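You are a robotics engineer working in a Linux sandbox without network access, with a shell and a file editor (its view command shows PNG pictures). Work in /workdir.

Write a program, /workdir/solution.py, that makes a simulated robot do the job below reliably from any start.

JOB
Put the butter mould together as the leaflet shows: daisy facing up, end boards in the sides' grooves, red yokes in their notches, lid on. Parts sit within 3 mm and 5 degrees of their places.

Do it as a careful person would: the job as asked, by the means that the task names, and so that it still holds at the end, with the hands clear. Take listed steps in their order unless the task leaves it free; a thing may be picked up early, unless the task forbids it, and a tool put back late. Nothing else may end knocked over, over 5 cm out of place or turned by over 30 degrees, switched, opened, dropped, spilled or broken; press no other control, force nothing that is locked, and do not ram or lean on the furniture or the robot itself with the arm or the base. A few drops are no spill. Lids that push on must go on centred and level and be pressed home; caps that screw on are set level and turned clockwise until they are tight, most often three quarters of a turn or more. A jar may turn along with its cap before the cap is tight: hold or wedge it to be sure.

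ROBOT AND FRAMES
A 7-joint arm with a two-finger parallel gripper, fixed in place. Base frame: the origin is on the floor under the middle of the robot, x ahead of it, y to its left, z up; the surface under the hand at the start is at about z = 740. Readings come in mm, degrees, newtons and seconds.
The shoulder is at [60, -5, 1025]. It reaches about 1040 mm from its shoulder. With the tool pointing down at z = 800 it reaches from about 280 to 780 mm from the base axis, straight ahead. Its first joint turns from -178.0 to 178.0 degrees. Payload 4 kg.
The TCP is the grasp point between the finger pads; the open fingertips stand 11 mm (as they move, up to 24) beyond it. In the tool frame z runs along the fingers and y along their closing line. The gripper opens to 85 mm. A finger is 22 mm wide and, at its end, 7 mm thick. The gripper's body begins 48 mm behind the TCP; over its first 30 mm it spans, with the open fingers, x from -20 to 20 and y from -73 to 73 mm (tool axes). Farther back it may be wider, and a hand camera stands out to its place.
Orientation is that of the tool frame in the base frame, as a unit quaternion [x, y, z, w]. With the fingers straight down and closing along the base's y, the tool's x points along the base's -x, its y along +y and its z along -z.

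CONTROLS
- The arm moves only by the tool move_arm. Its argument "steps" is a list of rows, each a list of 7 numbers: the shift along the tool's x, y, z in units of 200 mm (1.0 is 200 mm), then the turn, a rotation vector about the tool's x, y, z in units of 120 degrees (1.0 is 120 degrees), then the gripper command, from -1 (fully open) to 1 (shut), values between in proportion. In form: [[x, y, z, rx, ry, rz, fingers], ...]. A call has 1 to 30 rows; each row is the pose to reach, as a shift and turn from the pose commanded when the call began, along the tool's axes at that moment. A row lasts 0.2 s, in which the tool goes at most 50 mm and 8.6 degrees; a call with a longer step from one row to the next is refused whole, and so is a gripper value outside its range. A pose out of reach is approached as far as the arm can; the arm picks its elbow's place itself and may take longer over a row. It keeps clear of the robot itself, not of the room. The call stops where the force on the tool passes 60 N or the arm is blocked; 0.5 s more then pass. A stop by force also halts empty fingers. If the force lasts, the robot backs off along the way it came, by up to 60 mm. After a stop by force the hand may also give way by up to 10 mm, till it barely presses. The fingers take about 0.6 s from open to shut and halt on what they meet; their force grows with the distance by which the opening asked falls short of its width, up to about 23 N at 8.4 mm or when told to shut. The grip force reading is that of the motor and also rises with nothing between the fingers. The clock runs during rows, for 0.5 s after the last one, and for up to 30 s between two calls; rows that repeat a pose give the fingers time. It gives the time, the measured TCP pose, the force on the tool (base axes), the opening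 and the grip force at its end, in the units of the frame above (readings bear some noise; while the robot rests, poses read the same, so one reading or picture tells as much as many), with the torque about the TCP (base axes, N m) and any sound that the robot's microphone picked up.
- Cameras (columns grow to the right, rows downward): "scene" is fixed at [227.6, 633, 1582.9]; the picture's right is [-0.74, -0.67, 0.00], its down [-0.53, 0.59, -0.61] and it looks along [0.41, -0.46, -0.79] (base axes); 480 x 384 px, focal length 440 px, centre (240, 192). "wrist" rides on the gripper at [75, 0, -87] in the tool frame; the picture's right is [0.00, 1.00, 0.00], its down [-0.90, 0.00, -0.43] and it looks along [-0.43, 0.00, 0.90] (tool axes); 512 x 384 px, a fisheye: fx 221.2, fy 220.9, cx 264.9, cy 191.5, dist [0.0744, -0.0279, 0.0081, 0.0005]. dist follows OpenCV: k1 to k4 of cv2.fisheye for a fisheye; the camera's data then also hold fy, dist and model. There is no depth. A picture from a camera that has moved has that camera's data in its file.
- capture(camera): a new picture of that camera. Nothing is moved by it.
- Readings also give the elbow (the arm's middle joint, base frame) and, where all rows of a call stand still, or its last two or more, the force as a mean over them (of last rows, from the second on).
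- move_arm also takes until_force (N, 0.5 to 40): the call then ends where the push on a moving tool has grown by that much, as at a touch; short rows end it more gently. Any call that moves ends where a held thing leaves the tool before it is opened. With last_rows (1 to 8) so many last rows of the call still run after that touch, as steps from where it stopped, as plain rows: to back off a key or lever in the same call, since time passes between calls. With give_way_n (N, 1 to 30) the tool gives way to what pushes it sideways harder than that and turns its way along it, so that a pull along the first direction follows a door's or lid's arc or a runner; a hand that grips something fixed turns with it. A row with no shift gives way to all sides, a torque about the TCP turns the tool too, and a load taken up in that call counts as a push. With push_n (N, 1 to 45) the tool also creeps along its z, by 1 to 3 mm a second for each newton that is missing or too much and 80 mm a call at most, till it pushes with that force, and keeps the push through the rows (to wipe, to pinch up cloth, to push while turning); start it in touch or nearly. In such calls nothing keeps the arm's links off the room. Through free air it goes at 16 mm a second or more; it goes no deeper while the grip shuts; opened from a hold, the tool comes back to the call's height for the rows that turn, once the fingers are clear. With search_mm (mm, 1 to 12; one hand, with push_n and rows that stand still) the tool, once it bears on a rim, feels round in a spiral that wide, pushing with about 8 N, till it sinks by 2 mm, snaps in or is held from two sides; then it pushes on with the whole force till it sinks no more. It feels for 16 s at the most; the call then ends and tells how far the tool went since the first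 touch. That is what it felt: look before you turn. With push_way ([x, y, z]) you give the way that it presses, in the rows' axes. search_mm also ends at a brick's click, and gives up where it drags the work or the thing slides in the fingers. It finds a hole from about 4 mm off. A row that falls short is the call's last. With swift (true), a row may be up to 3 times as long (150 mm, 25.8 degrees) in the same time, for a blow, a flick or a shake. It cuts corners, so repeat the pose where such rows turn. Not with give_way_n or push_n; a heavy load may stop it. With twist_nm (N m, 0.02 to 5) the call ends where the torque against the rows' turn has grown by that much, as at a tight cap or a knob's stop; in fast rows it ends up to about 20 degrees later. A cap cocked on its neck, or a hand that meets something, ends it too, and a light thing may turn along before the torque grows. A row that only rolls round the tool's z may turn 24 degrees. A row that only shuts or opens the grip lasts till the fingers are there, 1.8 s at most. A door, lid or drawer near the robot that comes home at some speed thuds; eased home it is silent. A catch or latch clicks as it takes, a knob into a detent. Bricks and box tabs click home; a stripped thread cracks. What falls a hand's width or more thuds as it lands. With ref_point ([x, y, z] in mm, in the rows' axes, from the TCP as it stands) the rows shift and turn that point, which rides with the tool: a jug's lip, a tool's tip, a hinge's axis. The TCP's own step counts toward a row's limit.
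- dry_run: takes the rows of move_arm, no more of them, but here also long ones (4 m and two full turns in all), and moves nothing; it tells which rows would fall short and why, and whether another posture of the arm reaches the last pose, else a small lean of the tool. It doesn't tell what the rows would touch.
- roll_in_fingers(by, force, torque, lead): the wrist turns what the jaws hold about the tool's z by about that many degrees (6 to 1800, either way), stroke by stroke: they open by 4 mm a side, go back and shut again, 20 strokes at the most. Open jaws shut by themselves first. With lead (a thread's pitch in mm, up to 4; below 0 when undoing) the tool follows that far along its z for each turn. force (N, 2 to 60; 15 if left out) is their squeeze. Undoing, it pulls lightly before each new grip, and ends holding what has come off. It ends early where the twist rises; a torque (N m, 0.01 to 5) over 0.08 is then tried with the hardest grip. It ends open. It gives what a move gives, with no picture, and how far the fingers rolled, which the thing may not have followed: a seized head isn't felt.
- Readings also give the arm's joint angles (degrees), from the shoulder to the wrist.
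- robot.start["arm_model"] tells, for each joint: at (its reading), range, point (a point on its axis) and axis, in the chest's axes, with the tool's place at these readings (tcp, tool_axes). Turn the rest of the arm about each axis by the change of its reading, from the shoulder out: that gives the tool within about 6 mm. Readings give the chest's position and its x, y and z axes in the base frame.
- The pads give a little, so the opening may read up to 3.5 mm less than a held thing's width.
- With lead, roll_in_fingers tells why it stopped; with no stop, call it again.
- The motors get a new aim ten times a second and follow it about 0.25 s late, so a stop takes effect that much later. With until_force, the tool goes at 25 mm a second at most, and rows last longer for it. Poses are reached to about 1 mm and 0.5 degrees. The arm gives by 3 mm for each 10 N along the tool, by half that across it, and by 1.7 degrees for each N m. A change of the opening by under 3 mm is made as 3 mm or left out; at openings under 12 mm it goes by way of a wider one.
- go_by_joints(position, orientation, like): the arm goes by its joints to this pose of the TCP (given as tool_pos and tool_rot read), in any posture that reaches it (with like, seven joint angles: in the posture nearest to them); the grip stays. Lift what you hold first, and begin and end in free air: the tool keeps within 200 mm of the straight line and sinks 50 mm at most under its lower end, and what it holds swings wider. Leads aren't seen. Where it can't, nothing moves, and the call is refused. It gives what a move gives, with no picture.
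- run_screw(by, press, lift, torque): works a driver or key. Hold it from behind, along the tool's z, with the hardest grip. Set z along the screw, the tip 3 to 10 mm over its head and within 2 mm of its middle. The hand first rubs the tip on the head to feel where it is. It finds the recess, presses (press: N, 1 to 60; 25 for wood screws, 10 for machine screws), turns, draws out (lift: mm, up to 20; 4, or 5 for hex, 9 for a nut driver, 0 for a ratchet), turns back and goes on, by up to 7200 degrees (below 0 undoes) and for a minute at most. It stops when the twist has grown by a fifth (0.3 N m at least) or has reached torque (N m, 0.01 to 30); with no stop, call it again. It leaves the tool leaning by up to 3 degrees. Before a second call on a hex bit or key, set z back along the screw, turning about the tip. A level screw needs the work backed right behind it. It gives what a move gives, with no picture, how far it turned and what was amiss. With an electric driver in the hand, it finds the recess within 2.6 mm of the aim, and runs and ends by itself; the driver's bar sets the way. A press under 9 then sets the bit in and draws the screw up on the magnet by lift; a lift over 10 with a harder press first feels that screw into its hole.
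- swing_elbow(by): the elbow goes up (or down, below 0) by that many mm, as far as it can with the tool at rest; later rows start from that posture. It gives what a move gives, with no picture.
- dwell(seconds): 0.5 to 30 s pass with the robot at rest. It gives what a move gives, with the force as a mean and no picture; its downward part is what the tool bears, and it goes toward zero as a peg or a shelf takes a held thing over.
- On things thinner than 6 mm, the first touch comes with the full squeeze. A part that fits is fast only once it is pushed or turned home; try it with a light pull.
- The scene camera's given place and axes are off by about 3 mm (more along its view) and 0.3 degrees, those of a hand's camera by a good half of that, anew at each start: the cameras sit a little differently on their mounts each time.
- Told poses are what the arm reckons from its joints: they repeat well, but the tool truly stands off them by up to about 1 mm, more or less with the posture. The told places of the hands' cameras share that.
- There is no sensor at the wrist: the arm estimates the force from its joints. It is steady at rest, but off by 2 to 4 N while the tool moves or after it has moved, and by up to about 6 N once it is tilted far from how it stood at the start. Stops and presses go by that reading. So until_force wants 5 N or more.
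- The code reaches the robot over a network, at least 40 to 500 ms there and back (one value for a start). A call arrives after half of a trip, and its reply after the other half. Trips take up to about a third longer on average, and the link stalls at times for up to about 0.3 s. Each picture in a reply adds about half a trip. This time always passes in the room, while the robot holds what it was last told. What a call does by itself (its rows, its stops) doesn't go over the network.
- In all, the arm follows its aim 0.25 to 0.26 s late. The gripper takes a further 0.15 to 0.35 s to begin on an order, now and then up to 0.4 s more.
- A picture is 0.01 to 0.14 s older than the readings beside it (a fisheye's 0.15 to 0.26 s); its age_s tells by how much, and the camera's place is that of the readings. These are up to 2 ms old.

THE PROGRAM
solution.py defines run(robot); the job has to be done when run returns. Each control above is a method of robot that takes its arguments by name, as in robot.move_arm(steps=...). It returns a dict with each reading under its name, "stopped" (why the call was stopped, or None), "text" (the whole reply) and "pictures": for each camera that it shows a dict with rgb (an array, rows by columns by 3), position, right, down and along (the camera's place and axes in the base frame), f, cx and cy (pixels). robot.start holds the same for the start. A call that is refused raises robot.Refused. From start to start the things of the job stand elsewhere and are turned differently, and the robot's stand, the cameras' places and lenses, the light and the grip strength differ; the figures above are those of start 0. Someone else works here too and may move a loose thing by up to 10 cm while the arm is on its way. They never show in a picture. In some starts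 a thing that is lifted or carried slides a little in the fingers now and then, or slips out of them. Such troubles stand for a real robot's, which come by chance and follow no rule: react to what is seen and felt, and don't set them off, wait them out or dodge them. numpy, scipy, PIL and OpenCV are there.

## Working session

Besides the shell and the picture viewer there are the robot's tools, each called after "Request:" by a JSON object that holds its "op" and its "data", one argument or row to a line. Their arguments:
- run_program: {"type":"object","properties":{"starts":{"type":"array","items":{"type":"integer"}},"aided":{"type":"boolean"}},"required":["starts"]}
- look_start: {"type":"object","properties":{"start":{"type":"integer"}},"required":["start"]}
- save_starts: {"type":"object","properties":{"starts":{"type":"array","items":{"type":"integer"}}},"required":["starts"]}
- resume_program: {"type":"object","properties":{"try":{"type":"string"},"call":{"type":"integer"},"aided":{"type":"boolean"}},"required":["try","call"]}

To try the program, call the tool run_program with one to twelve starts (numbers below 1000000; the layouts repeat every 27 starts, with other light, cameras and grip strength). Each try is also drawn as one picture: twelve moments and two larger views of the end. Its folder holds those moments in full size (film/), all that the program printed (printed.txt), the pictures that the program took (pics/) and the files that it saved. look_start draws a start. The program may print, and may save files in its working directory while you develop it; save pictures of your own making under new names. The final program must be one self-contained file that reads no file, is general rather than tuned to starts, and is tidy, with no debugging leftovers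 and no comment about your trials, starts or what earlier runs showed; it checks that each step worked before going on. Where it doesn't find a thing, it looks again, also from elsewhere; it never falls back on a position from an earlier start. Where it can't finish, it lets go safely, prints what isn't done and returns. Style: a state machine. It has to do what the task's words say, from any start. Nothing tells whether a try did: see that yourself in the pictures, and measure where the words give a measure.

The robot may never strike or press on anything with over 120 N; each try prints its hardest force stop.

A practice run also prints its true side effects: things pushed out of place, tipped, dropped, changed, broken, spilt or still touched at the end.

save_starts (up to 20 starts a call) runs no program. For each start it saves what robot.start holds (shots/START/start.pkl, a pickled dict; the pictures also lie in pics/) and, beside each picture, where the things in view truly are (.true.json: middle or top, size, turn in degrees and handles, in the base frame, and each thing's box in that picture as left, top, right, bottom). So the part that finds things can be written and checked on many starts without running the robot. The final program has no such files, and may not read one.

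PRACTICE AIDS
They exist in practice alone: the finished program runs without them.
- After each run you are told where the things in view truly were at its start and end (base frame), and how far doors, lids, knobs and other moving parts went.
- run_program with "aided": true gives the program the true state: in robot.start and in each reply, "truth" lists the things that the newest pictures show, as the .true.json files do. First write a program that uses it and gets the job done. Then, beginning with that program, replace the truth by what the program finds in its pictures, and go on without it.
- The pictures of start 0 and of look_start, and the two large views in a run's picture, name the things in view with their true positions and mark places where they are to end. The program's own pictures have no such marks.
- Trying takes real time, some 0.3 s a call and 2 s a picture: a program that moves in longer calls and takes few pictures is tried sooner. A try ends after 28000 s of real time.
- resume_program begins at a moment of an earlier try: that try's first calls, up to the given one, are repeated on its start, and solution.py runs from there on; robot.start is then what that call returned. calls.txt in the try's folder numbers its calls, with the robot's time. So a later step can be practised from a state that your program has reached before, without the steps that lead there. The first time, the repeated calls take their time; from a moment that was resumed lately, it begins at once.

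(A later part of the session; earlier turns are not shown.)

```bash
cd /workdir; mkdir -p tmp; cat > tmp/survey.py <<'E'
import pickle, json, numpy as np, cv2
ims=[];ws=[]
for s in range(27):
    d=pickle.load(open(f'shots/{s}/start.pkl','rb'))
    th=json.load(open(f'shots/{s}/pics/000_scene.true.json'))['things']
    th2=json.load(open(f'shots/{s}/pics/000_wrist.true.json'))['things']
    p=d['pictures']['scene']
    print(s,'tool',d['tool_pos'],'cam',p['position'],p['f'],p['rgb'].shape, d['pictures']['wrist']['f'],d['chest position'])
    for t in th:
        print('    ',t['name'],t['centre'],t['size'],t['yaw'],t['tilt'],t['foot_top_z'], '' if 'box' in t else 'NOBOX', {k:v for k,v in t.items() if k not in('name','centre','size','yaw','tilt','foot_top_z','box')})
    im=p['rgb'].copy(); cv2.putText(im,str(s),(5,25),0,0.9,(255,255,0),2); ims.append(im)
    im=d['pictures']['wrist']['rgb'].copy(); cv2.putText(im,str(s),(5,25),0,0.9,(255,255,0),2); ws.append(im)
for k in range(3):
    cv2.imwrite(f'tmp/m{k}.png',np.vstack([np.hstack(ims[k*9+r*3:k*9+r*3+3]) for r in range(3)])[...,::-1])
    cv2.imwrite(f'tmp/w{k}.png',np.vstack([np.hstack(ws[k*9+r*3:k*9+r*3+3]) for r in range(3)])[...,::-1])
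E
python3 tmp/survey.py
```

```text
0 tool [498.1, -217.5, 1017.9] cam [ 227.6  633.  1582.9] 439.7 (384, 480, 3) 221.2 [0.1, -0.0, 1024.9]
     mould base [676.0, 174.0, 756.0] [220.0, 130.0, 31.0] -180.0 0 [740.0, 771.0]  {}
     daisy plate [409.0, 216.0, 747.0] [105.0, 54.0, 14.0] -127.0 0 [740.0, 754.0]  {}
     grooved side [657.0, 442.0, 776.0] [190.0, 12.0, 60.0] -81.0 0 [746.0, 806.0]  {}
     end board [710.0, 46.0, 771.0] [64.0, 8.0, 51.0] -125.0 0 [746.0, 797.0]  {}
     locking yoke [557.0, 411.0, 761.0] [108.0, 16.0, 42.0] 85.0 0 [740.0, 782.0]  {}
     grooved side [716.0, 452.0, 776.0] [190.0, 12.0, 60.0] -81.0 0 [746.0, 806.0]  {}
     end board [755.0, 14.0, 771.0] [64.0, 8.0, 51.0] -125.0 0 [746.0, 797.0]  {}
     locking yoke [398.0, 346.0, 761.0] [108.0, 16.0, 42.0] 57.0 0 [740.0, 782.0]  {}
     mould lid [446.0, -46.0, 764.0] [128.0, 80.0, 48.0] 143.0 0 [740.0, 788.0]  {}
     narrow drying stand [733.0, 30.0, 748.0] [50.0, 95.0, 16.0] -125.0 0 [740.0, 756.0]  {}
1 tool [442.4, 124.9, 1045.0] cam [ 600.9  891.3 1419.9] 393.1 (384, 480, 3) 221.2 [-0.0, -0.1, 1024.9]
     mould base [429.0, 203.0, 756.0] [220.0, 130.0, 31.0] -44.0 0 [740.0, 771.0]  {}
     daisy plate [438.0, -18.0, 747.0] [105.0, 54.0, 14.0] 61.0 0 [740.0, 754.0]  {}
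     grooved side [635.0, 395.0, 776.0] [190.0, 12.0, 60.0] -69.0 0 [746.0, 806.0]  {}
     end board [669.0, 18.0, 771.0] [64.0, 8.0, 51.0] -57.0 0 [746.0, 797.0]  {}
     locking yoke [453.0, 401.0, 761.0] [108.0, 16.0, 42.0] -111.0 0 [740.0, 782.0]  {}
     grooved side [691.0, 416.0, 776.0] [190.0, 12.0, 60.0] -69.0 0 [746.0, 806.0]  {}
     end board [715.0, 48.0, 771.0] [64.0, 8.0, 51.0] -57.0 0 [746.0, 797.0]  {}
     locking yoke [558.0, 444.0, 761.0] [108.0, 16.0, 42.0] -94.0 0 [740.0, 782.0]  {}
     mould lid [678.0, -167.0, 764.0] [128.0, 80.0, 48.0] 173.0 0 [740.0, 788.0]  {}
     narrow drying stand [692.0, 33.0, 748.0] [50.0, 95.0, 16.0] -57.0 0 [740.0, 756.0]  {}
2 tool [508.5, -192.7, 1026.4] cam [8.0000e-01 6.9070e+02 1.4542e+03] 518.8 (384, 480, 3) 221.2 [0.1, -0.0, 1024.7]
     mould base [586.0, 168.0, 756.0] [220.0, 130.0, 31.0] -156.0 0 [740.0, 771.0]  {}
     daisy plate [500.0, -14.0, 747.0] [105.0, 54.0, 14.0] -170.0 0 [740.0, 754.0]  {}
     grooved side [630.0, 409.0, 776.0] [190.0, 12.0, 60.0] -96.0 0 [746.0, 806.0]  {}
     end board [632.0, -24.0, 771.0] [64.0, 8.0, 51.0] -72.0 0 [746.0, 797.0]  {}
     locking yoke [513.0, 312.0, 761.0] [108.0, 16.0, 42.0] 159.0 0 [740.0, 782.0]  {}
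     grooved side [690.0, 402.0, 776.0] [190.0, 12.0, 60.0] -96.0 0 [746.0, 806.0]  {}
     end board [684.0, -7.0, 771.0] [64.0, 8.0, 51.0] -72.0 0 [746.0, 797.0]  {}
     locking yoke [358.0, 304.0, 761.0] [108.0, 16.0, 42.0] -123.0 0 [740.0, 782.0]  {}
     mould lid [780.0, -309.0, 764.0] [128.0, 80.0, 48.0] 157.0 0 [740.0, 788.0]  {}
     narrow drying stand [658.0, -16.0, 748.0] [50.0, 95.0, 16.0] -72.0 0 [740.0, 756.0]  {}
3 tool [399.0, 337.2, 994.7] cam [ 241.7 -509.2 1436.1] 461.1 (384, 480, 3) 221.2 [-0.0, 0.1, 1024.8]
     mould base [535.0, 98.0, 756.0] [220.0, 130.0, 31.0] -92.0 0 [740.0, 771.0]  {}
     daisy plate [726.0, 225.0, 747.0] [105.0, 54.0, 14.0] -37.0 0 [740.0, 754.0]  {}
     grooved side [624.0, 515.0, 776.0] [190.0, 12.0, 60.0] -107.0 0 [746.0, 806.0]  {}
     end board [681.0, -41.0, 771.0] [64.0, 8.0, 51.0] -65.0 0 [746.0, 797.0]  {}
     locking yoke [557.0, 321.0, 761.0] [108.0, 16.0, 42.0] -15.0 0 [740.0, 782.0]  {}
     grooved side [682.0, 498.0, 776.0] [190.0, 12.0, 60.0] -107.0 0 [746.0, 806.0]  {}
     end board [730.0, -18.0, 771.0] [64.0, 8.0, 51.0] -65.0 0 [746.0, 797.0]  {}
     locking yoke [440.0, 395.0, 761.0] [108.0, 16.0, 42.0] 167.0 0 [740.0, 782.0]  {}
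     mould lid [645.0, -178.0, 764.0] [128.0, 80.0, 48.0] 102.0 0 [740.0, 788.0]  {}
     wide drying stand [653.0, 506.0, 748.0] [100.0, 100.0, 16.0] -107.0 0 [740.0, 756.0]  {}
4 tool [527.5, 0.5, 1005.8] cam [-453.3 1008.8 1920.4] 527.5 (384, 480, 3) 221.2 [0.3, 0.1, 1024.8]
     mould base [551.0, 179.0, 756.0] [220.0, 130.0, 31.0] 8.0 0 [740.0, 771.0]  {}
     daisy plate [444.0, 10.0, 747.0] [105.0, 54.0, 14.0] 2.0 0 [740.0, 754.0]  {}
     grooved side [644.0, 478.0, 776.0] [190.0, 12.0, 60.0] -99.0 0 [746.0, 806.0]  {}
     end board [628.0, 32.0, 771.0] [64.0, 8.0, 51.0] -109.0 0 [746.0, 797.0]  {}
     locking yoke [548.0, 392.0, 761.0] [108.0, 16.0, 42.0] 140.0 0 [740.0, 782.0]  {}
     grooved side [703.0, 469.0, 776.0] [190.0, 12.0, 60.0] -99.0 0 [746.0, 806.0]  {}
     end board [680.0, 14.0, 771.0] [64.0, 8.0, 51.0] -109.0 0 [746.0, 797.0]  {}
     locking yoke [512.0, 307.0, 761.0] [108.0, 16.0, 42.0] 19.0 0 [740.0, 782.0]  {}
     mould lid [655.0, -277.0, 764.0] [128.0, 80.0, 48.0] 85.0 0 [740.0, 788.0]  {}
     narrow drying stand [654.0, 23.0, 748.0] [50.0, 95.0, 16.0] -109.0 0 [740.0, 756.0]  {}
5 tool [459.0, 34.4, 1022.9] cam [   2.3  608.9 1508.2] 502.9 (384, 480, 3) 221.2 [0.0, 0.1, 1024.8]
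     mould base [572.0, 192.0, 756.0] [220.0, 130.0, 31.0] 180.0 0 [740.0, 771.0]  {}
     daisy plate [625.0, -9.0, 747.0] [105.0, 54.0, 14.0] 62.0 0 [740.0, 754.0]  {}
     grooved side [648.0, 417.0, 776.0] [190.0, 12.0, 60.0] -91.0 0 [746.0, 806.0]  {}
     end board [715.0, 32.0, 771.0] [64.0, 8.0, 51.0] -95.0 0 [746.0, 797.0]  {}
     locking yoke [384.0, 330.0, 761.0] [108.0, 16.0, 42.0] 96.0 0 [740.0, 782.0]  {}
     grooved side [708.0, 417.0, 776.0] [190.0, 12.0, 60.0] -91.0 0 [746.0, 806.0]  {}
     end board [770.0, 27.0, 771.0] [64.0, 8.0, 51.0] -95.0 0 [746.0, 797.0]  {}
     locking yoke [473.0, 317.0, 761.0] [108.0, 16.0, 42.0] -134.0 0 [740.0, 782.0]  {}
     mould lid [699.0, -166.0, 764.0] [128.0, 80.0, 48.0] 119.0 0 [740.0, 788.0]  {}
     narrow drying stand [743.0, 29.0, 748.0] [50.0, 95.0, 16.0] -95.0 0 [740.0, 756.0]  {}
6 tool [331.0, 318.5, 1048.0] cam [-246.4 -689.  1753.1] 527.5 (384, 480, 3) 221.2 [0.0, 0.1, 1024.6]
     mould base [615.0, 23.0, 756.0] [220.0, 130.0, 31.0] -116.0 0 [740.0, 771.0]  {}
     daisy plate [393.0, -132.0, 747.0] [105.0, 54.0, 14.0] 142.0 0 [740.0, 754.0]  {}
     grooved side [700.0, 315.0, 776.0] [190.0, 12.0, 60.0] -99.0 0 [746.0, 806.0]  {}
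     end board [604.0, -159.0, 771.0] [64.0, 8.0, 51.0] -118.0 0 [746.0, 797.0]  {}
     locking yoke [436.0, 272.0, 761.0] [108.0, 16.0, 42.0] 169.0 0 [740.0, 782.0]  {}
     grooved side [759.0, 306.0, 776.0] [190.0, 12.0, 60.0] -99.0 0 [746.0, 806.0]  {}
     end board [653.0, -185.0, 771.0] [64.0, 8.0, 51.0] -118.0 0 [746.0, 797.0]  {}
     locking yoke [479.0, 134.0, 761.0] [108.0, 16.0, 42.0] 69.0 0 [740.0, 782.0]  {}
     mould lid [675.0, -334.0, 764.0] [128.0, 80.0, 48.0] 101.0 0 [740.0, 788.0]  {}
7 tool [402.0, 347.4, 1007.4] cam [ 290.  -408.5 1678. ] 436.7 (384, 480, 3) 221.2 [-0.1, -0.0, 1024.8]
     mould base [577.0, 205.0, 756.0] [220.0, 130.0, 31.0] -76.0 0 [740.0, 771.0]  {}
     daisy plate [430.0, -96.0, 747.0] [105.0, 54.0, 14.0] -93.0 0 [740.0, 754.0]  {}
     grooved side [636.0, 487.0, 776.0] [190.0, 12.0, 60.0] -81.0 0 [746.0, 806.0]  {}
     end board [629.0, 17.0, 771.0] [64.0, 8.0, 51.0] -83.0 0 [746.0, 797.0]  {}
     locking yoke [393.0, 245.0, 761.0] [108.0, 16.0, 42.0] -138.0 0 [740.0, 782.0]  {}
     grooved side [695.0, 496.0, 776.0] [190.0, 12.0, 60.0] -81.0 0 [746.0, 806.0]  {}
     end board [683.0, 24.0, 771.0] [64.0, 8.0, 51.0] -83.0 0 [746.0, 797.0]  {}
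     locking yoke [472.0, 453.0, 761.0] [108.0, 16.0, 42.0] -88.0 0 [740.0, 782.0]  {}
     mould lid [695.0, -172.0, 764.0] [128.0, 80.0, 48.0] 143.0 0 [740.0, 788.0]  {}
     wide drying stand [666.0, 491.0, 748.0] [100.0, 100.0, 16.0] -81.0 0 [740.0, 756.0]  {}
8 tool [354.1, 231.7, 1068.4] cam [ 262.  -447.3 1599.5] 419.8 (384, 480, 3) 221.2 [-0.0, 0.1, 1024.7]
     mould base [526.0, -24.0, 756.0] [220.0, 130.0, 31.0] -88.0 0 [740.0, 771.0]  {}
     daisy plate [585.0, -209.0, 747.0] [105.0, 54.0, 14.0] 113.0 0 [740.0, 754.0]  {}
     grooved side [732.0, 182.0, 776.0] [190.0, 12.0, 60.0] -88.0 0 [746.0, 806.0]  {}
     end board [716.0, -193.0, 771.0] [64.0, 8.0, 51.0] -61.0 0 [746.0, 797.0]  {}
     locking yoke [461.0, 133.0, 761.0] [108.0, 16.0, 42.0] -12.0 0 [740.0, 782.0]  {}
     grooved side [791.0, 184.0, 776.0] [190.0, 12.0, 60.0] -88.0 0 [746.0, 806.0]  {}
     end board [764.0, -166.0, 771.0] [64.0, 8.0, 51.0] -61.0 0 [746.0, 797.0]  {}
     locking yoke [583.0, 172.0, 761.0] [108.0, 16.0, 42.0] 95.0 0 [740.0, 782.0]  {}
     mould lid [753.0, -29.0, 764.0] [128.0, 80.0, 48.0] 113.0 0 [740.0, 788.0]  {}
9 tool [371.2, 272.1, 1083.7] cam [ 249.8 -576.7 1512.5] 444.8 (384, 480, 3) 221.2 [0.0, 0.1, 1024.8]
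     mould base [716.0, 131.0, 756.0] [220.0, 130.0, 31.0] 101.0 0 [740.0, 771.0]  {}
     daisy plate [548.0, 132.0, 747.0] [105.0, 54.0, 14.0] -130.0 0 [740.0, 754.0]  {}
     grooved side [570.0, 424.0, 776.0] [190.0, 12.0, 60.0] -71.0 0 [746.0, 806.0]  {}
     end board [581.0, -60.0, 771.0] [64.0, 8.0, 51.0] -124.0 0 [746.0, 797.0]  {}
     locking yoke [420.0, 212.0, 761.0] [108.0, 16.0, 42.0] 53.0 0 [740.0, 782.0]  {}
     grooved side [626.0, 443.0, 776.0] [190.0, 12.0, 60.0] -71.0 0 [746.0, 806.0]  {}
     end board [627.0, -90.0, 771.0] [64.0, 8.0, 51.0] -124.0 0 [746.0, 797.0]  {}
     locking yoke [452.0, 398.0, 761.0] [108.0, 16.0, 42.0] -96.0 0 [740.0, 782.0]  {}
     mould lid [662.0, -237.0, 764.0] [128.0, 80.0, 48.0] 149.0 0 [740.0, 788.0]  {}
     wide drying stand [598.0, 434.0, 748.0] [100.0, 100.0, 16.0] -71.0 0 [740.0, 756.0]  {}
10 tool [540.7, -56.2, 1014.2] cam [ 158.7  663.7 1635.7] 374.3 (384, 480, 3) 221.2 [0.0, 0.2, 1024.8]
     mould base [698.0, 221.0, 756.0] [220.0, 130.0, 31.0] 112.0 0 [740.0, 771.0]  {}
     daisy plate [669.0, -175.0, 747.0] [105.0, 54.0, 14.0] -165.0 0 [740.0, 754.0]  {}
     grooved side [587.0, 465.0, 776.0] [190.0, 12.0, 60.0] -106.0 0 [746.0, 806.0]  {}
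     end board [733.0, -2.0, 771.0] [64.0, 8.0, 51.0] -73.0 0 [746.0, 797.0]  {}
     locking yoke [354.0, 459.0, 761.0] [108.0, 16.0, 42.0] 127.0 0 [740.0, 782.0]  {}
     grooved side [645.0, 449.0, 776.0] [190.0, 12.0, 60.0] -106.0 0 [746.0, 806.0]  {}
     end board [786.0, 14.0, 771.0] [64.0, 8.0, 51.0] -73.0 0 [746.0, 797.0]  {}
     locking yoke [464.0, 326.0, 761.0] [108.0, 16.0, 42.0] 141.0 0 [740.0, 782.0]  {}
     mould lid [509.0, 32.0, 764.0] [128.0, 80.0, 48.0] 156.0 0 [740.0, 788.0]  {}
     narrow drying stand [760.0, 6.0, 748.0] [50.0, 95.0, 16.0] -73.0 0 [740.0, 756.0]  {}
11 tool [347.7, -277.8, 1062.0] cam [ 283.3 1071.1 1597.6] 527.5 (384, 480, 3) 221.2 [0.3, -0.1, 1024.7]
     mould base [693.0, 103.0, 756.0] [220.0, 130.0, 31.0] 164.0 0 [740.0, 771.0]  {}
     daisy plate [510.0, -53.0, 747.0] [105.0, 54.0, 14.0] 72.0 0 [740.0, 754.0]  {}
     grooved side [629.0, 340.0, 776.0] [190.0, 12.0, 60.0] -83.0 0 [746.0, 806.0]  {}
     end board [745.0, -64.0, 771.0] [64.0, 8.0, 51.0] -71.0 0 [746.0, 797.0]  {}
     locking yoke [496.0, 76.0, 761.0] [108.0, 16.0, 42.0] -172.0 0 [740.0, 782.0]  {}
     grooved side [689.0, 347.0, 776.0] [190.0, 12.0, 60.0] -83.0 0 [746.0, 806.0]  {}
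     end board [797.0, -46.0, 771.0] [64.0, 8.0, 51.0] -71.0 0 [746.0, 797.0]  {}
     locking yoke [442.0, 156.0, 761.0] [108.0, 16.0, 42.0] -47.0 0 [740.0, 782.0]  {}
     mould lid [589.0, -251.0, 764.0] [128.0, 80.0, 48.0] -175.0 0 [740.0, 788.0]  {}
12 tool [435.5, 167.3, 1055.1] cam [  98.  1203.3 1562.9] 527.5 (384, 480, 3) 221.2 [-0.1, 0.2, 1024.9]
     mould base [612.0, 132.0, 756.0] [220.0, 130.0, 31.0] 154.0 0 [740.0, 771.0]  {}
     daisy plate [466.0, -86.0, 747.0] [105.0, 54.0, 14.0] -97.0 0 [740.0, 754.0]  {}
     grooved side [705.0, 448.0, 776.0] [190.0, 12.0, 60.0] -109.0 0 [746.0, 806.0]  {}
     end board [637.0, -18.0, 771.0] [64.0, 8.0, 51.0] -123.0 0 [746.0, 797.0]  {}
     locking yoke [555.0, 459.0, 761.0] [108.0, 16.0, 42.0] -74.0 0 [740.0, 782.0]  {}
     grooved side [762.0, 428.0, 776.0] [190.0, 12.0, 60.0] -109.0 0 [746.0, 806.0]  {}
     end board [683.0, -48.0, 771.0] [64.0, 8.0, 51.0] -123.0 0 [746.0, 797.0]  {}
     locking yoke [565.0, 266.0, 761.0] [108.0, 16.0, 42.0] 176.0 0 [740.0, 782.0]  {}
     mould lid [727.0, -266.0, 764.0] [128.0, 80.0, 48.0] 109.0 0 [740.0, 788.0]  {}
     narrow drying stand [660.0, -33.0, 748.0] [50.0, 95.0, 16.0] -123.0 0 [740.0, 756.0]  {}
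13 tool [279.1, 406.5, 1023.2] cam [ 326.3  739.7 1621.1] 400.4 (384, 480, 3) 221.2 [-0.1, 0.1, 1024.8]
     mould base [681.0, 253.0, 756.0] [220.0, 130.0, 31.0] -176.0 0 [740.0, 771.0]  {}
     daisy plate [461.0, 279.0, 747.0] [105.0, 54.0, 14.0] -80.0 0 [740.0, 754.0]  {}
     grooved side [700.0, 507.0, 776.0] [190.0, 12.0, 60.0] -95.0 0 [746.0, 806.0]  {}
     end board [721.0, 1.0, 771.0] [64.0, 8.0, 51.0] -77.0 0 [746.0, 797.0]  {}
     locking yoke [452.0, 467.0, 761.0] [108.0, 16.0, 42.0] -121.0 0 [740.0, 782.0]  {}
     grooved side [760.0, 501.0, 776.0] [190.0, 12.0, 60.0] -95.0 0 [746.0, 806.0]  {}
     end board [775.0, 13.0, 771.0] [64.0, 8.0, 51.0] -77.0 0 [746.0, 797.0]  {}
     locking yoke [532.0, 381.0, 761.0] [108.0, 16.0, 42.0] 92.0 0 [740.0, 782.0]  {}
     mould lid [535.0, -19.0, 764.0] [128.0, 80.0, 48.0] 112.0 0 [740.0, 788.0]  {}
14 tool [455.4, 66.1, 1040.1] cam [ 514.6  793.1 1563.1] 429.7 (384, 480, 3) 221.2 [0.0, -0.1, 1024.7]
     mould base [606.0, 59.0, 756.0] [220.0, 130.0, 31.0] -34.0 0 [740.0, 771.0]  {}
     daisy plate [514.0, -223.0, 747.0] [105.0, 54.0, 14.0] 152.0 0 [740.0, 754.0]  {}
     grooved side [720.0, 400.0, 776.0] [190.0, 12.0, 60.0] -99.0 0 [746.0, 806.0]  {}
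     end board [684.0, -138.0, 771.0] [64.0, 8.0, 51.0] -99.0 0 [746.0, 797.0]  {}
     locking yoke [511.0, 298.0, 761.0] [108.0, 16.0, 42.0] -84.0 0 [740.0, 782.0]  {}
     grooved side [780.0, 391.0, 776.0] [190.0, 12.0, 60.0] -99.0 0 [746.0, 806.0]  {}
     end board [739.0, -147.0, 771.0] [64.0, 8.0, 51.0] -99.0 0 [746.0, 797.0]  {}
     locking yoke [685.0, 225.0, 761.0] [108.0, 16.0, 42.0] -168.0 0 [740.0, 782.0]  {}
     mould lid [704.0, -258.0, 764.0] [128.0, 80.0, 48.0] -157.0 0 [740.0, 788.0]  {}
     narrow drying stand [711.0, -143.0, 748.0] [50.0, 95.0, 16.0] -99.0 0 [740.0, 756.0]  {}
15 tool [324.6, 325.7, 1063.5] cam [ 325.4  565.5 1651.1] 415.9 (384, 480, 3) 221.2 [-0.1, -0.1, 1024.8]
     mould base [740.0, 156.0, 756.0] [220.0, 130.0, 31.0] -143.0 0 [740.0, 771.0]  {}
     daisy plate [520.0, 24.0, 747.0] [105.0, 54.0, 14.0] -80.0 0 [740.0, 754.0]  {}
     grooved side [647.0, 401.0, 776.0] [190.0, 12.0, 60.0] -68.0 0 [746.0, 806.0]  {}
     end board [644.0, -20.0, 771.0] [64.0, 8.0, 51.0] -88.0 0 [746.0, 797.0]  {}
     locking yoke [514.0, 413.0, 761.0] [108.0, 16.0, 42.0] -136.0 0 [740.0, 782.0]  {}
     grooved side [703.0, 424.0, 776.0] [190.0, 12.0, 60.0] -68.0 0 [746.0, 806.0]  {}
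     end board [699.0, -18.0, 771.0] [64.0, 8.0, 51.0] -88.0 0 [746.0, 797.0]  {}
     locking yoke [470.0, 189.0, 761.0] [108.0, 16.0, 42.0] -167.0 0 [740.0, 782.0]  {}
     mould lid [725.0, -163.0, 764.0] [128.0, 80.0, 48.0] -107.0 0 [740.0, 788.0]  {}
16 tool [421.6, 185.5, 1002.7] cam [ 248.2 -522.9 1535. ] 459.3 (384, 480, 3) 221.2 [0.0, -0.1, 1024.9]
     mould base [730.0, 173.0, 756.0] [220.0, 130.0, 31.0] 132.0 0 [740.0, 771.0]  {}
     daisy plate [567.0, -26.0, 747.0] [105.0, 54.0, 14.0] 59.0 0 [740.0, 754.0]  {}
     grooved side [680.0, 427.0, 776.0] [190.0, 12.0, 60.0] -78.0 0 [746.0, 806.0]  {}
     end board [729.0, -68.0, 771.0] [64.0, 8.0, 51.0] -58.0 0 [746.0, 797.0]  {}
     locking yoke [549.0, 147.0, 761.0] [108.0, 16.0, 42.0] -70.0 0 [740.0, 782.0]  {}
     grooved side [739.0, 440.0, 776.0] [190.0, 12.0, 60.0] -78.0 0 [746.0, 806.0]  {}
     end board [776.0, -39.0, 771.0] [64.0, 8.0, 51.0] -58.0 0 [746.0, 797.0]  {}
     locking yoke [456.0, 315.0, 761.0] [108.0, 16.0, 42.0] -27.0 0 [740.0, 782.0]  {}
     mould lid [707.0, -285.0, 764.0] [128.0, 80.0, 48.0] 99.0 0 [740.0, 788.0]  {}
17 tool [231.5, 416.0, 1030.7] cam [ 251.1 -259.  1591.9] 415.9 (384, 480, 3) 221.2 [-0.1, -0.1, 1024.8]
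     mould base [483.0, 254.0, 756.0] [220.0, 130.0, 31.0] -179.0 0 [740.0, 771.0]  {}
     daisy plate [456.0, -101.0, 747.0] [105.0, 54.0, 14.0] -97.0 0 [740.0, 754.0]  {}
     grooved side [628.0, 414.0, 776.0] [190.0, 12.0, 60.0] -76.0 0 [746.0, 806.0]  {}
     end board [696.0, -59.0, 771.0] [64.0, 8.0, 51.0] -91.0 0 [746.0, 797.0]  {}
     locking yoke [526.0, 402.0, 761.0] [108.0, 16.0, 42.0] 122.0 0 [740.0, 782.0]  {}
     grooved side [686.0, 429.0, 776.0] [190.0, 12.0, 60.0] -76.0 0 [746.0, 806.0]  {}
     end board [751.0, -59.0, 771.0] [64.0, 8.0, 51.0] -91.0 0 [746.0, 797.0]  {}
     locking yoke [424.0, 425.0, 761.0] [108.0, 16.0, 42.0] 120.0 0 [740.0, 782.0]  {}
     mould lid [604.0, 60.0, 764.0] [128.0, 80.0, 48.0] -169.0 0 [740.0, 788.0]  {}
18 tool [392.8, 238.2, 1086.9] cam [ 139.  -454.4 1525.9] 434.8 (384, 480, 3) 221.2 [-0.1, -0.0, 1024.7]
     mould base [467.0, 55.0, 756.0] [220.0, 130.0, 31.0] 173.0 0 [740.0, 771.0]  {}
     daisy plate [500.0, -150.0, 747.0] [105.0, 54.0, 14.0] 27.0 0 [740.0, 754.0]  {}
     grooved side [618.0, 333.0, 776.0] [190.0, 12.0, 60.0] -100.0 0 [746.0, 806.0]  {}
     end board [721.0, -128.0, 771.0] [64.0, 8.0, 51.0] -67.0 0 [746.0, 797.0]  {}
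     locking yoke [511.0, 231.0, 761.0] [108.0, 16.0, 42.0] 5.0 0 [740.0, 782.0]  {}
     grooved side [677.0, 324.0, 776.0] [190.0, 12.0, 60.0] -100.0 0 [746.0, 806.0]  {}
     end board [771.0, -107.0, 771.0] [64.0, 8.0, 51.0] -67.0 0 [746.0, 797.0]  {}
     locking yoke [474.0, 359.0, 761.0] [108.0, 16.0, 42.0] -55.0 0 [740.0, 782.0]  {}
     mould lid [717.0, 22.0, 764.0] [128.0, 80.0, 48.0] -42.0 0 [740.0, 788.0]  {}
     wide drying stand [647.0, 328.0, 748.0] [100.0, 100.0, 16.0] -100.0 0 [740.0, 756.0]  {}
19 tool [461.5, -23.8, 1042.9] cam [  26.6  671.9 1623.6] 524.0 (384, 480, 3) 221.2 [0.0, -0.2, 1024.8]
     mould base [645.0, 180.0, 756.0] [220.0, 130.0, 31.0] 28.0 0 [740.0, 771.0]  {}
     daisy plate [407.0, 5.0, 747.0] [105.0, 54.0, 14.0] 29.0 0 [740.0, 754.0]  {}
     grooved side [605.0, 519.0, 776.0] [190.0, 12.0, 60.0] -105.0 0 [746.0, 806.0]  {}
     end board [709.0, -30.0, 771.0] [64.0, 8.0, 51.0] -51.0 0 [746.0, 797.0]  {}
     locking yoke [419.0, 164.0, 761.0] [108.0, 16.0, 42.0] 94.0 0 [740.0, 782.0]  {}
     grooved side [663.0, 503.0, 776.0] [190.0, 12.0, 60.0] -105.0 0 [746.0, 806.0]  {}
     end board [752.0, 4.0, 771.0] [64.0, 8.0, 51.0] -51.0 0 [746.0, 797.0]  {}
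     locking yoke [474.0, 400.0, 761.0] [108.0, 16.0, 42.0] 25.0 0 [740.0, 782.0]  {}
     mould lid [706.0, -200.0, 764.0] [128.0, 80.0, 48.0] -66.0 0 [740.0, 788.0]  {}
     narrow drying stand [730.0, -13.0, 748.0] [50.0, 95.0, 16.0] -51.0 0 [740.0, 756.0]  {}
20 tool [440.5, 161.8, 1044.4] cam [ 259.9  822.6 1486.9] 447.6 (384, 480, 3) 221.2 [-0.0, 0.2, 1024.9]
     mould base [698.0, 185.0, 756.0] [220.0, 130.0, 31.0] -167.0 0 [740.0, 771.0]  {}
     daisy plate [474.0, 204.0, 747.0] [105.0, 54.0, 14.0] -85.0 0 [740.0, 754.0]  {}
     grooved side [689.0, 414.0, 776.0] [190.0, 12.0, 60.0] -91.0 0 [746.0, 806.0]  {}
     end board [699.0, 5.0, 771.0] [64.0, 8.0, 51.0] -94.0 0 [746.0, 797.0]  {}
     locking yoke [492.0, 333.0, 761.0] [108.0, 16.0, 42.0] 115.0 0 [740.0, 782.0]  {}
     grooved side [749.0, 413.0, 776.0] [190.0, 12.0, 60.0] -91.0 0 [746.0, 806.0]  {}
     end board [754.0, 1.0, 771.0] [64.0, 8.0, 51.0] -94.0 0 [746.0, 797.0]  {}
     locking yoke [538.0, 469.0, 761.0] [108.0, 16.0, 42.0] 47.0 0 [740.0, 782.0]  {}
     mould lid [449.0, -94.0, 764.0] [128.0, 80.0, 48.0] 25.0 0 [740.0, 788.0]  {}
     narrow drying stand [727.0, 3.0, 748.0] [50.0, 95.0, 16.0] -94.0 0 [740.0, 756.0]  {}
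21 tool [309.6, 340.5, 1053.6] cam [ 300.9 -773.6 1535.8] 423.2 (384, 480, 3) 221.2 [0.1, 0.1, 1024.9]
     mould base [712.0, 38.0, 756.0] [220.0, 130.0, 31.0] 130.0 0 [740.0, 771.0]  {}
     daisy plate [457.0, 115.0, 747.0] [105.0, 54.0, 14.0] 14.0 0 [740.0, 754.0]  {}
     grooved side [626.0, 335.0, 776.0] [190.0, 12.0, 60.0] -89.0 0 [746.0, 806.0]  {}
     end board [639.0, -164.0, 771.0] [64.0, 8.0, 51.0] -99.0 0 [746.0, 797.0]  {}
     locking yoke [432.0, 350.0, 761.0] [108.0, 16.0, 42.0] 173.0 0 [740.0, 782.0]  {}
     grooved side [686.0, 336.0, 776.0] [190.0, 12.0, 60.0] -89.0 0 [746.0, 806.0]  {}
     end board [693.0, -173.0, 771.0] [64.0, 8.0, 51.0] -99.0 0 [746.0, 797.0]  {}
     locking yoke [508.0, 227.0, 761.0] [108.0, 16.0, 42.0] 156.0 0 [740.0, 782.0]  {}
     mould lid [763.0, -383.0, 764.0] [128.0, 80.0, 48.0] 152.0 0 [740.0, 788.0]  {}
22 tool [458.7, 196.9, 1057.9] cam [ 255.6 -462.8 1698.9] 518.4 (384, 480, 3) 221.2 [0.0, -0.1, 1024.7]
     mould base [685.0, 178.0, 756.0] [220.0, 130.0, 31.0] 3.0 0 [740.0, 771.0]  {}
     daisy plate [511.0, -5.0, 747.0] [105.0, 54.0, 14.0] -106.0 0 [740.0, 754.0]  {}
     grooved side [704.0, 401.0, 776.0] [190.0, 12.0, 60.0] -53.0 0 [746.0, 806.0]  {}
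     end board [624.0, 26.0, 771.0] [64.0, 8.0, 51.0] -116.0 0 [746.0, 797.0]  {}
     locking yoke [337.0, 237.0, 761.0] [108.0, 16.0, 42.0] 96.0 0 [740.0, 782.0]  {}
     grooved side [752.0, 438.0, 776.0] [190.0, 12.0, 60.0] -53.0 0 [746.0, 806.0]  {}
     end board [674.0, 1.0, 771.0] [64.0, 8.0, 51.0] -116.0 0 [746.0, 797.0]  {}
     locking yoke [442.0, 151.0, 761.0] [108.0, 16.0, 42.0] 121.0 0 [740.0, 782.0]  {}
     mould lid [729.0, -243.0, 764.0] [128.0, 80.0, 48.0] -26.0 0 [740.0, 788.0]  {}
     narrow drying stand [649.0, 13.0, 748.0] [50.0, 95.0, 16.0] -116.0 0 [740.0, 756.0]  {}
23 tool [448.4, 102.3, 1082.6] cam [ 328.7  615.5 1719.1] 451.6 (384, 480, 3) 221.2 [0.0, 0.1, 1024.7]
     mould base [609.0, 173.0, 756.0] [220.0, 130.0, 31.0] 76.0 0 [740.0, 771.0]  {}
     daisy plate [478.0, -57.0, 747.0] [105.0, 54.0, 14.0] -153.0 0 [740.0, 754.0]  {}
     grooved side [678.0, 422.0, 776.0] [190.0, 12.0, 60.0] -91.0 0 [746.0, 806.0]  {}
     end board [656.0, -99.0, 771.0] [64.0, 8.0, 51.0] -125.0 0 [746.0, 797.0]  {}
     locking yoke [440.0, 307.0, 761.0] [108.0, 16.0, 42.0] -65.0 0 [740.0, 782.0]  {}
     grooved side [738.0, 421.0, 776.0] [190.0, 12.0, 60.0] -91.0 0 [746.0, 806.0]  {}
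     end board [701.0, -130.0, 771.0] [64.0, 8.0, 51.0] -125.0 0 [746.0, 797.0]  {}
     locking yoke [546.0, 340.0, 761.0] [108.0, 16.0, 42.0] -165.0 0 [740.0, 782.0]  {}
     mould lid [697.0, -287.0, 764.0] [128.0, 80.0, 48.0] 105.0 0 [740.0, 788.0]  {}
24 tool [456.7, 91.6, 1025.6] cam [ 420.4  831.4 1456.7] 400.7 (384, 480, 3) 221.2 [-0.0, 0.0, 1024.7]
     mould base [537.0, 103.0, 756.0] [220.0, 130.0, 31.0] 34.0 0 [740.0, 771.0]  {}
     daisy plate [451.0, -127.0, 747.0] [105.0, 54.0, 14.0] 164.0 0 [740.0, 754.0]  {}
     grooved side [677.0, 376.0, 776.0] [190.0, 12.0, 60.0] -87.0 0 [746.0, 806.0]  {}
     end board [690.0, -111.0, 771.0] [64.0, 8.0, 51.0] -80.0 0 [746.0, 797.0]  {}
     locking yoke [481.0, 361.0, 761.0] [108.0, 16.0, 42.0] -30.0 0 [740.0, 782.0]  {}
     grooved side [737.0, 378.0, 776.0] [190.0, 12.0, 60.0] -87.0 0 [746.0, 806.0]  {}
     end board [744.0, -102.0, 771.0] [64.0, 8.0, 51.0] -80.0 0 [746.0, 797.0]  {}
     locking yoke [562.0, 273.0, 761.0] [108.0, 16.0, 42.0] -18.0 0 [740.0, 782.0]  {}
     mould lid [722.0, -318.0, 764.0] [128.0, 80.0, 48.0] -93.0 0 [740.0, 788.0]  {}
     narrow drying stand [717.0, -107.0, 748.0] [50.0, 95.0, 16.0] -80.0 0 [740.0, 756.0]  {}
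25 tool [428.7, 165.7, 1035.2] cam [ 399.2  736.7 1649.1] 414.6 (384, 480, 3) 221.2 [-0.1, 0.1, 1024.7]
     mould base [634.0, 185.0, 756.0] [220.0, 130.0, 31.0] -26.0 0 [740.0, 771.0]  {}
     daisy plate [405.0, 66.0, 747.0] [105.0, 54.0, 14.0] -57.0 0 [740.0, 754.0]  {}
     grooved side [661.0, 476.0, 776.0] [190.0, 12.0, 60.0] -61.0 0 [746.0, 806.0]  {}
     end board [628.0, 11.0, 771.0] [64.0, 8.0, 51.0] -111.0 0 [746.0, 797.0]  {}
     locking yoke [430.0, 501.0, 761.0] [108.0, 16.0, 42.0] 66.0 0 [740.0, 782.0]  {}
     grooved side [713.0, 505.0, 776.0] [190.0, 12.0, 60.0] -61.0 0 [746.0, 806.0]  {}
     end board [679.0, -8.0, 771.0] [64.0, 8.0, 51.0] -111.0 0 [746.0, 797.0]  {}
     locking yoke [535.0, 500.0, 761.0] [108.0, 16.0, 42.0] -94.0 0 [740.0, 782.0]  {}
     mould lid [615.0, -106.0, 764.0] [128.0, 80.0, 48.0] -2.0 0 [740.0, 788.0]  {}
     narrow drying stand [654.0, 2.0, 748.0] [50.0, 95.0, 16.0] -111.0 0 [740.0, 756.0]  {}
26 tool [495.3, -224.3, 1049.7] cam [ 130.3  794.8 1369. ] 497.7 (384, 480, 3) 221.2 [-0.1, 0.2, 1024.9]
     mould base [713.0, 127.0, 756.0] [220.0, 130.0, 31.0] -116.0 0 [740.0, 771.0]  {}
     daisy plate [544.0, 88.0, 747.0] [105.0, 54.0, 14.0] -120.0 0 [740.0, 754.0]  {}
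     grooved side [732.0, 419.0, 776.0] [190.0, 12.0, 60.0] -103.0 0 [746.0, 806.0]  {}
     end board [563.0, -73.0, 771.0] [64.0, 8.0, 51.0] -76.0 0 [746.0, 797.0]  {}
     locking yoke [526.0, 307.0, 761.0] [108.0, 16.0, 42.0] 47.0 0 [740.0, 782.0]  {}
     grooved side [791.0, 405.0, 776.0] [190.0, 12.0, 60.0] -103.0 0 [746.0, 806.0]  {}
     end board [616.0, -60.0, 771.0] [64.0, 8.0, 51.0] -76.0 0 [746.0, 797.0]  {}
     locking yoke [586.0, 454.0, 761.0] [108.0, 16.0, 42.0] -8.0 0 [740.0, 782.0]  {}
     mould lid [580.0, -234.0, 764.0] [128.0, 80.0, 48.0] 61.0 0 [740.0, 788.0]  {}
     narrow drying stand [589.0, -67.0, 748.0] [50.0, 95.0, 16.0] -76.0 0 [740.0, 756.0]  {}
```

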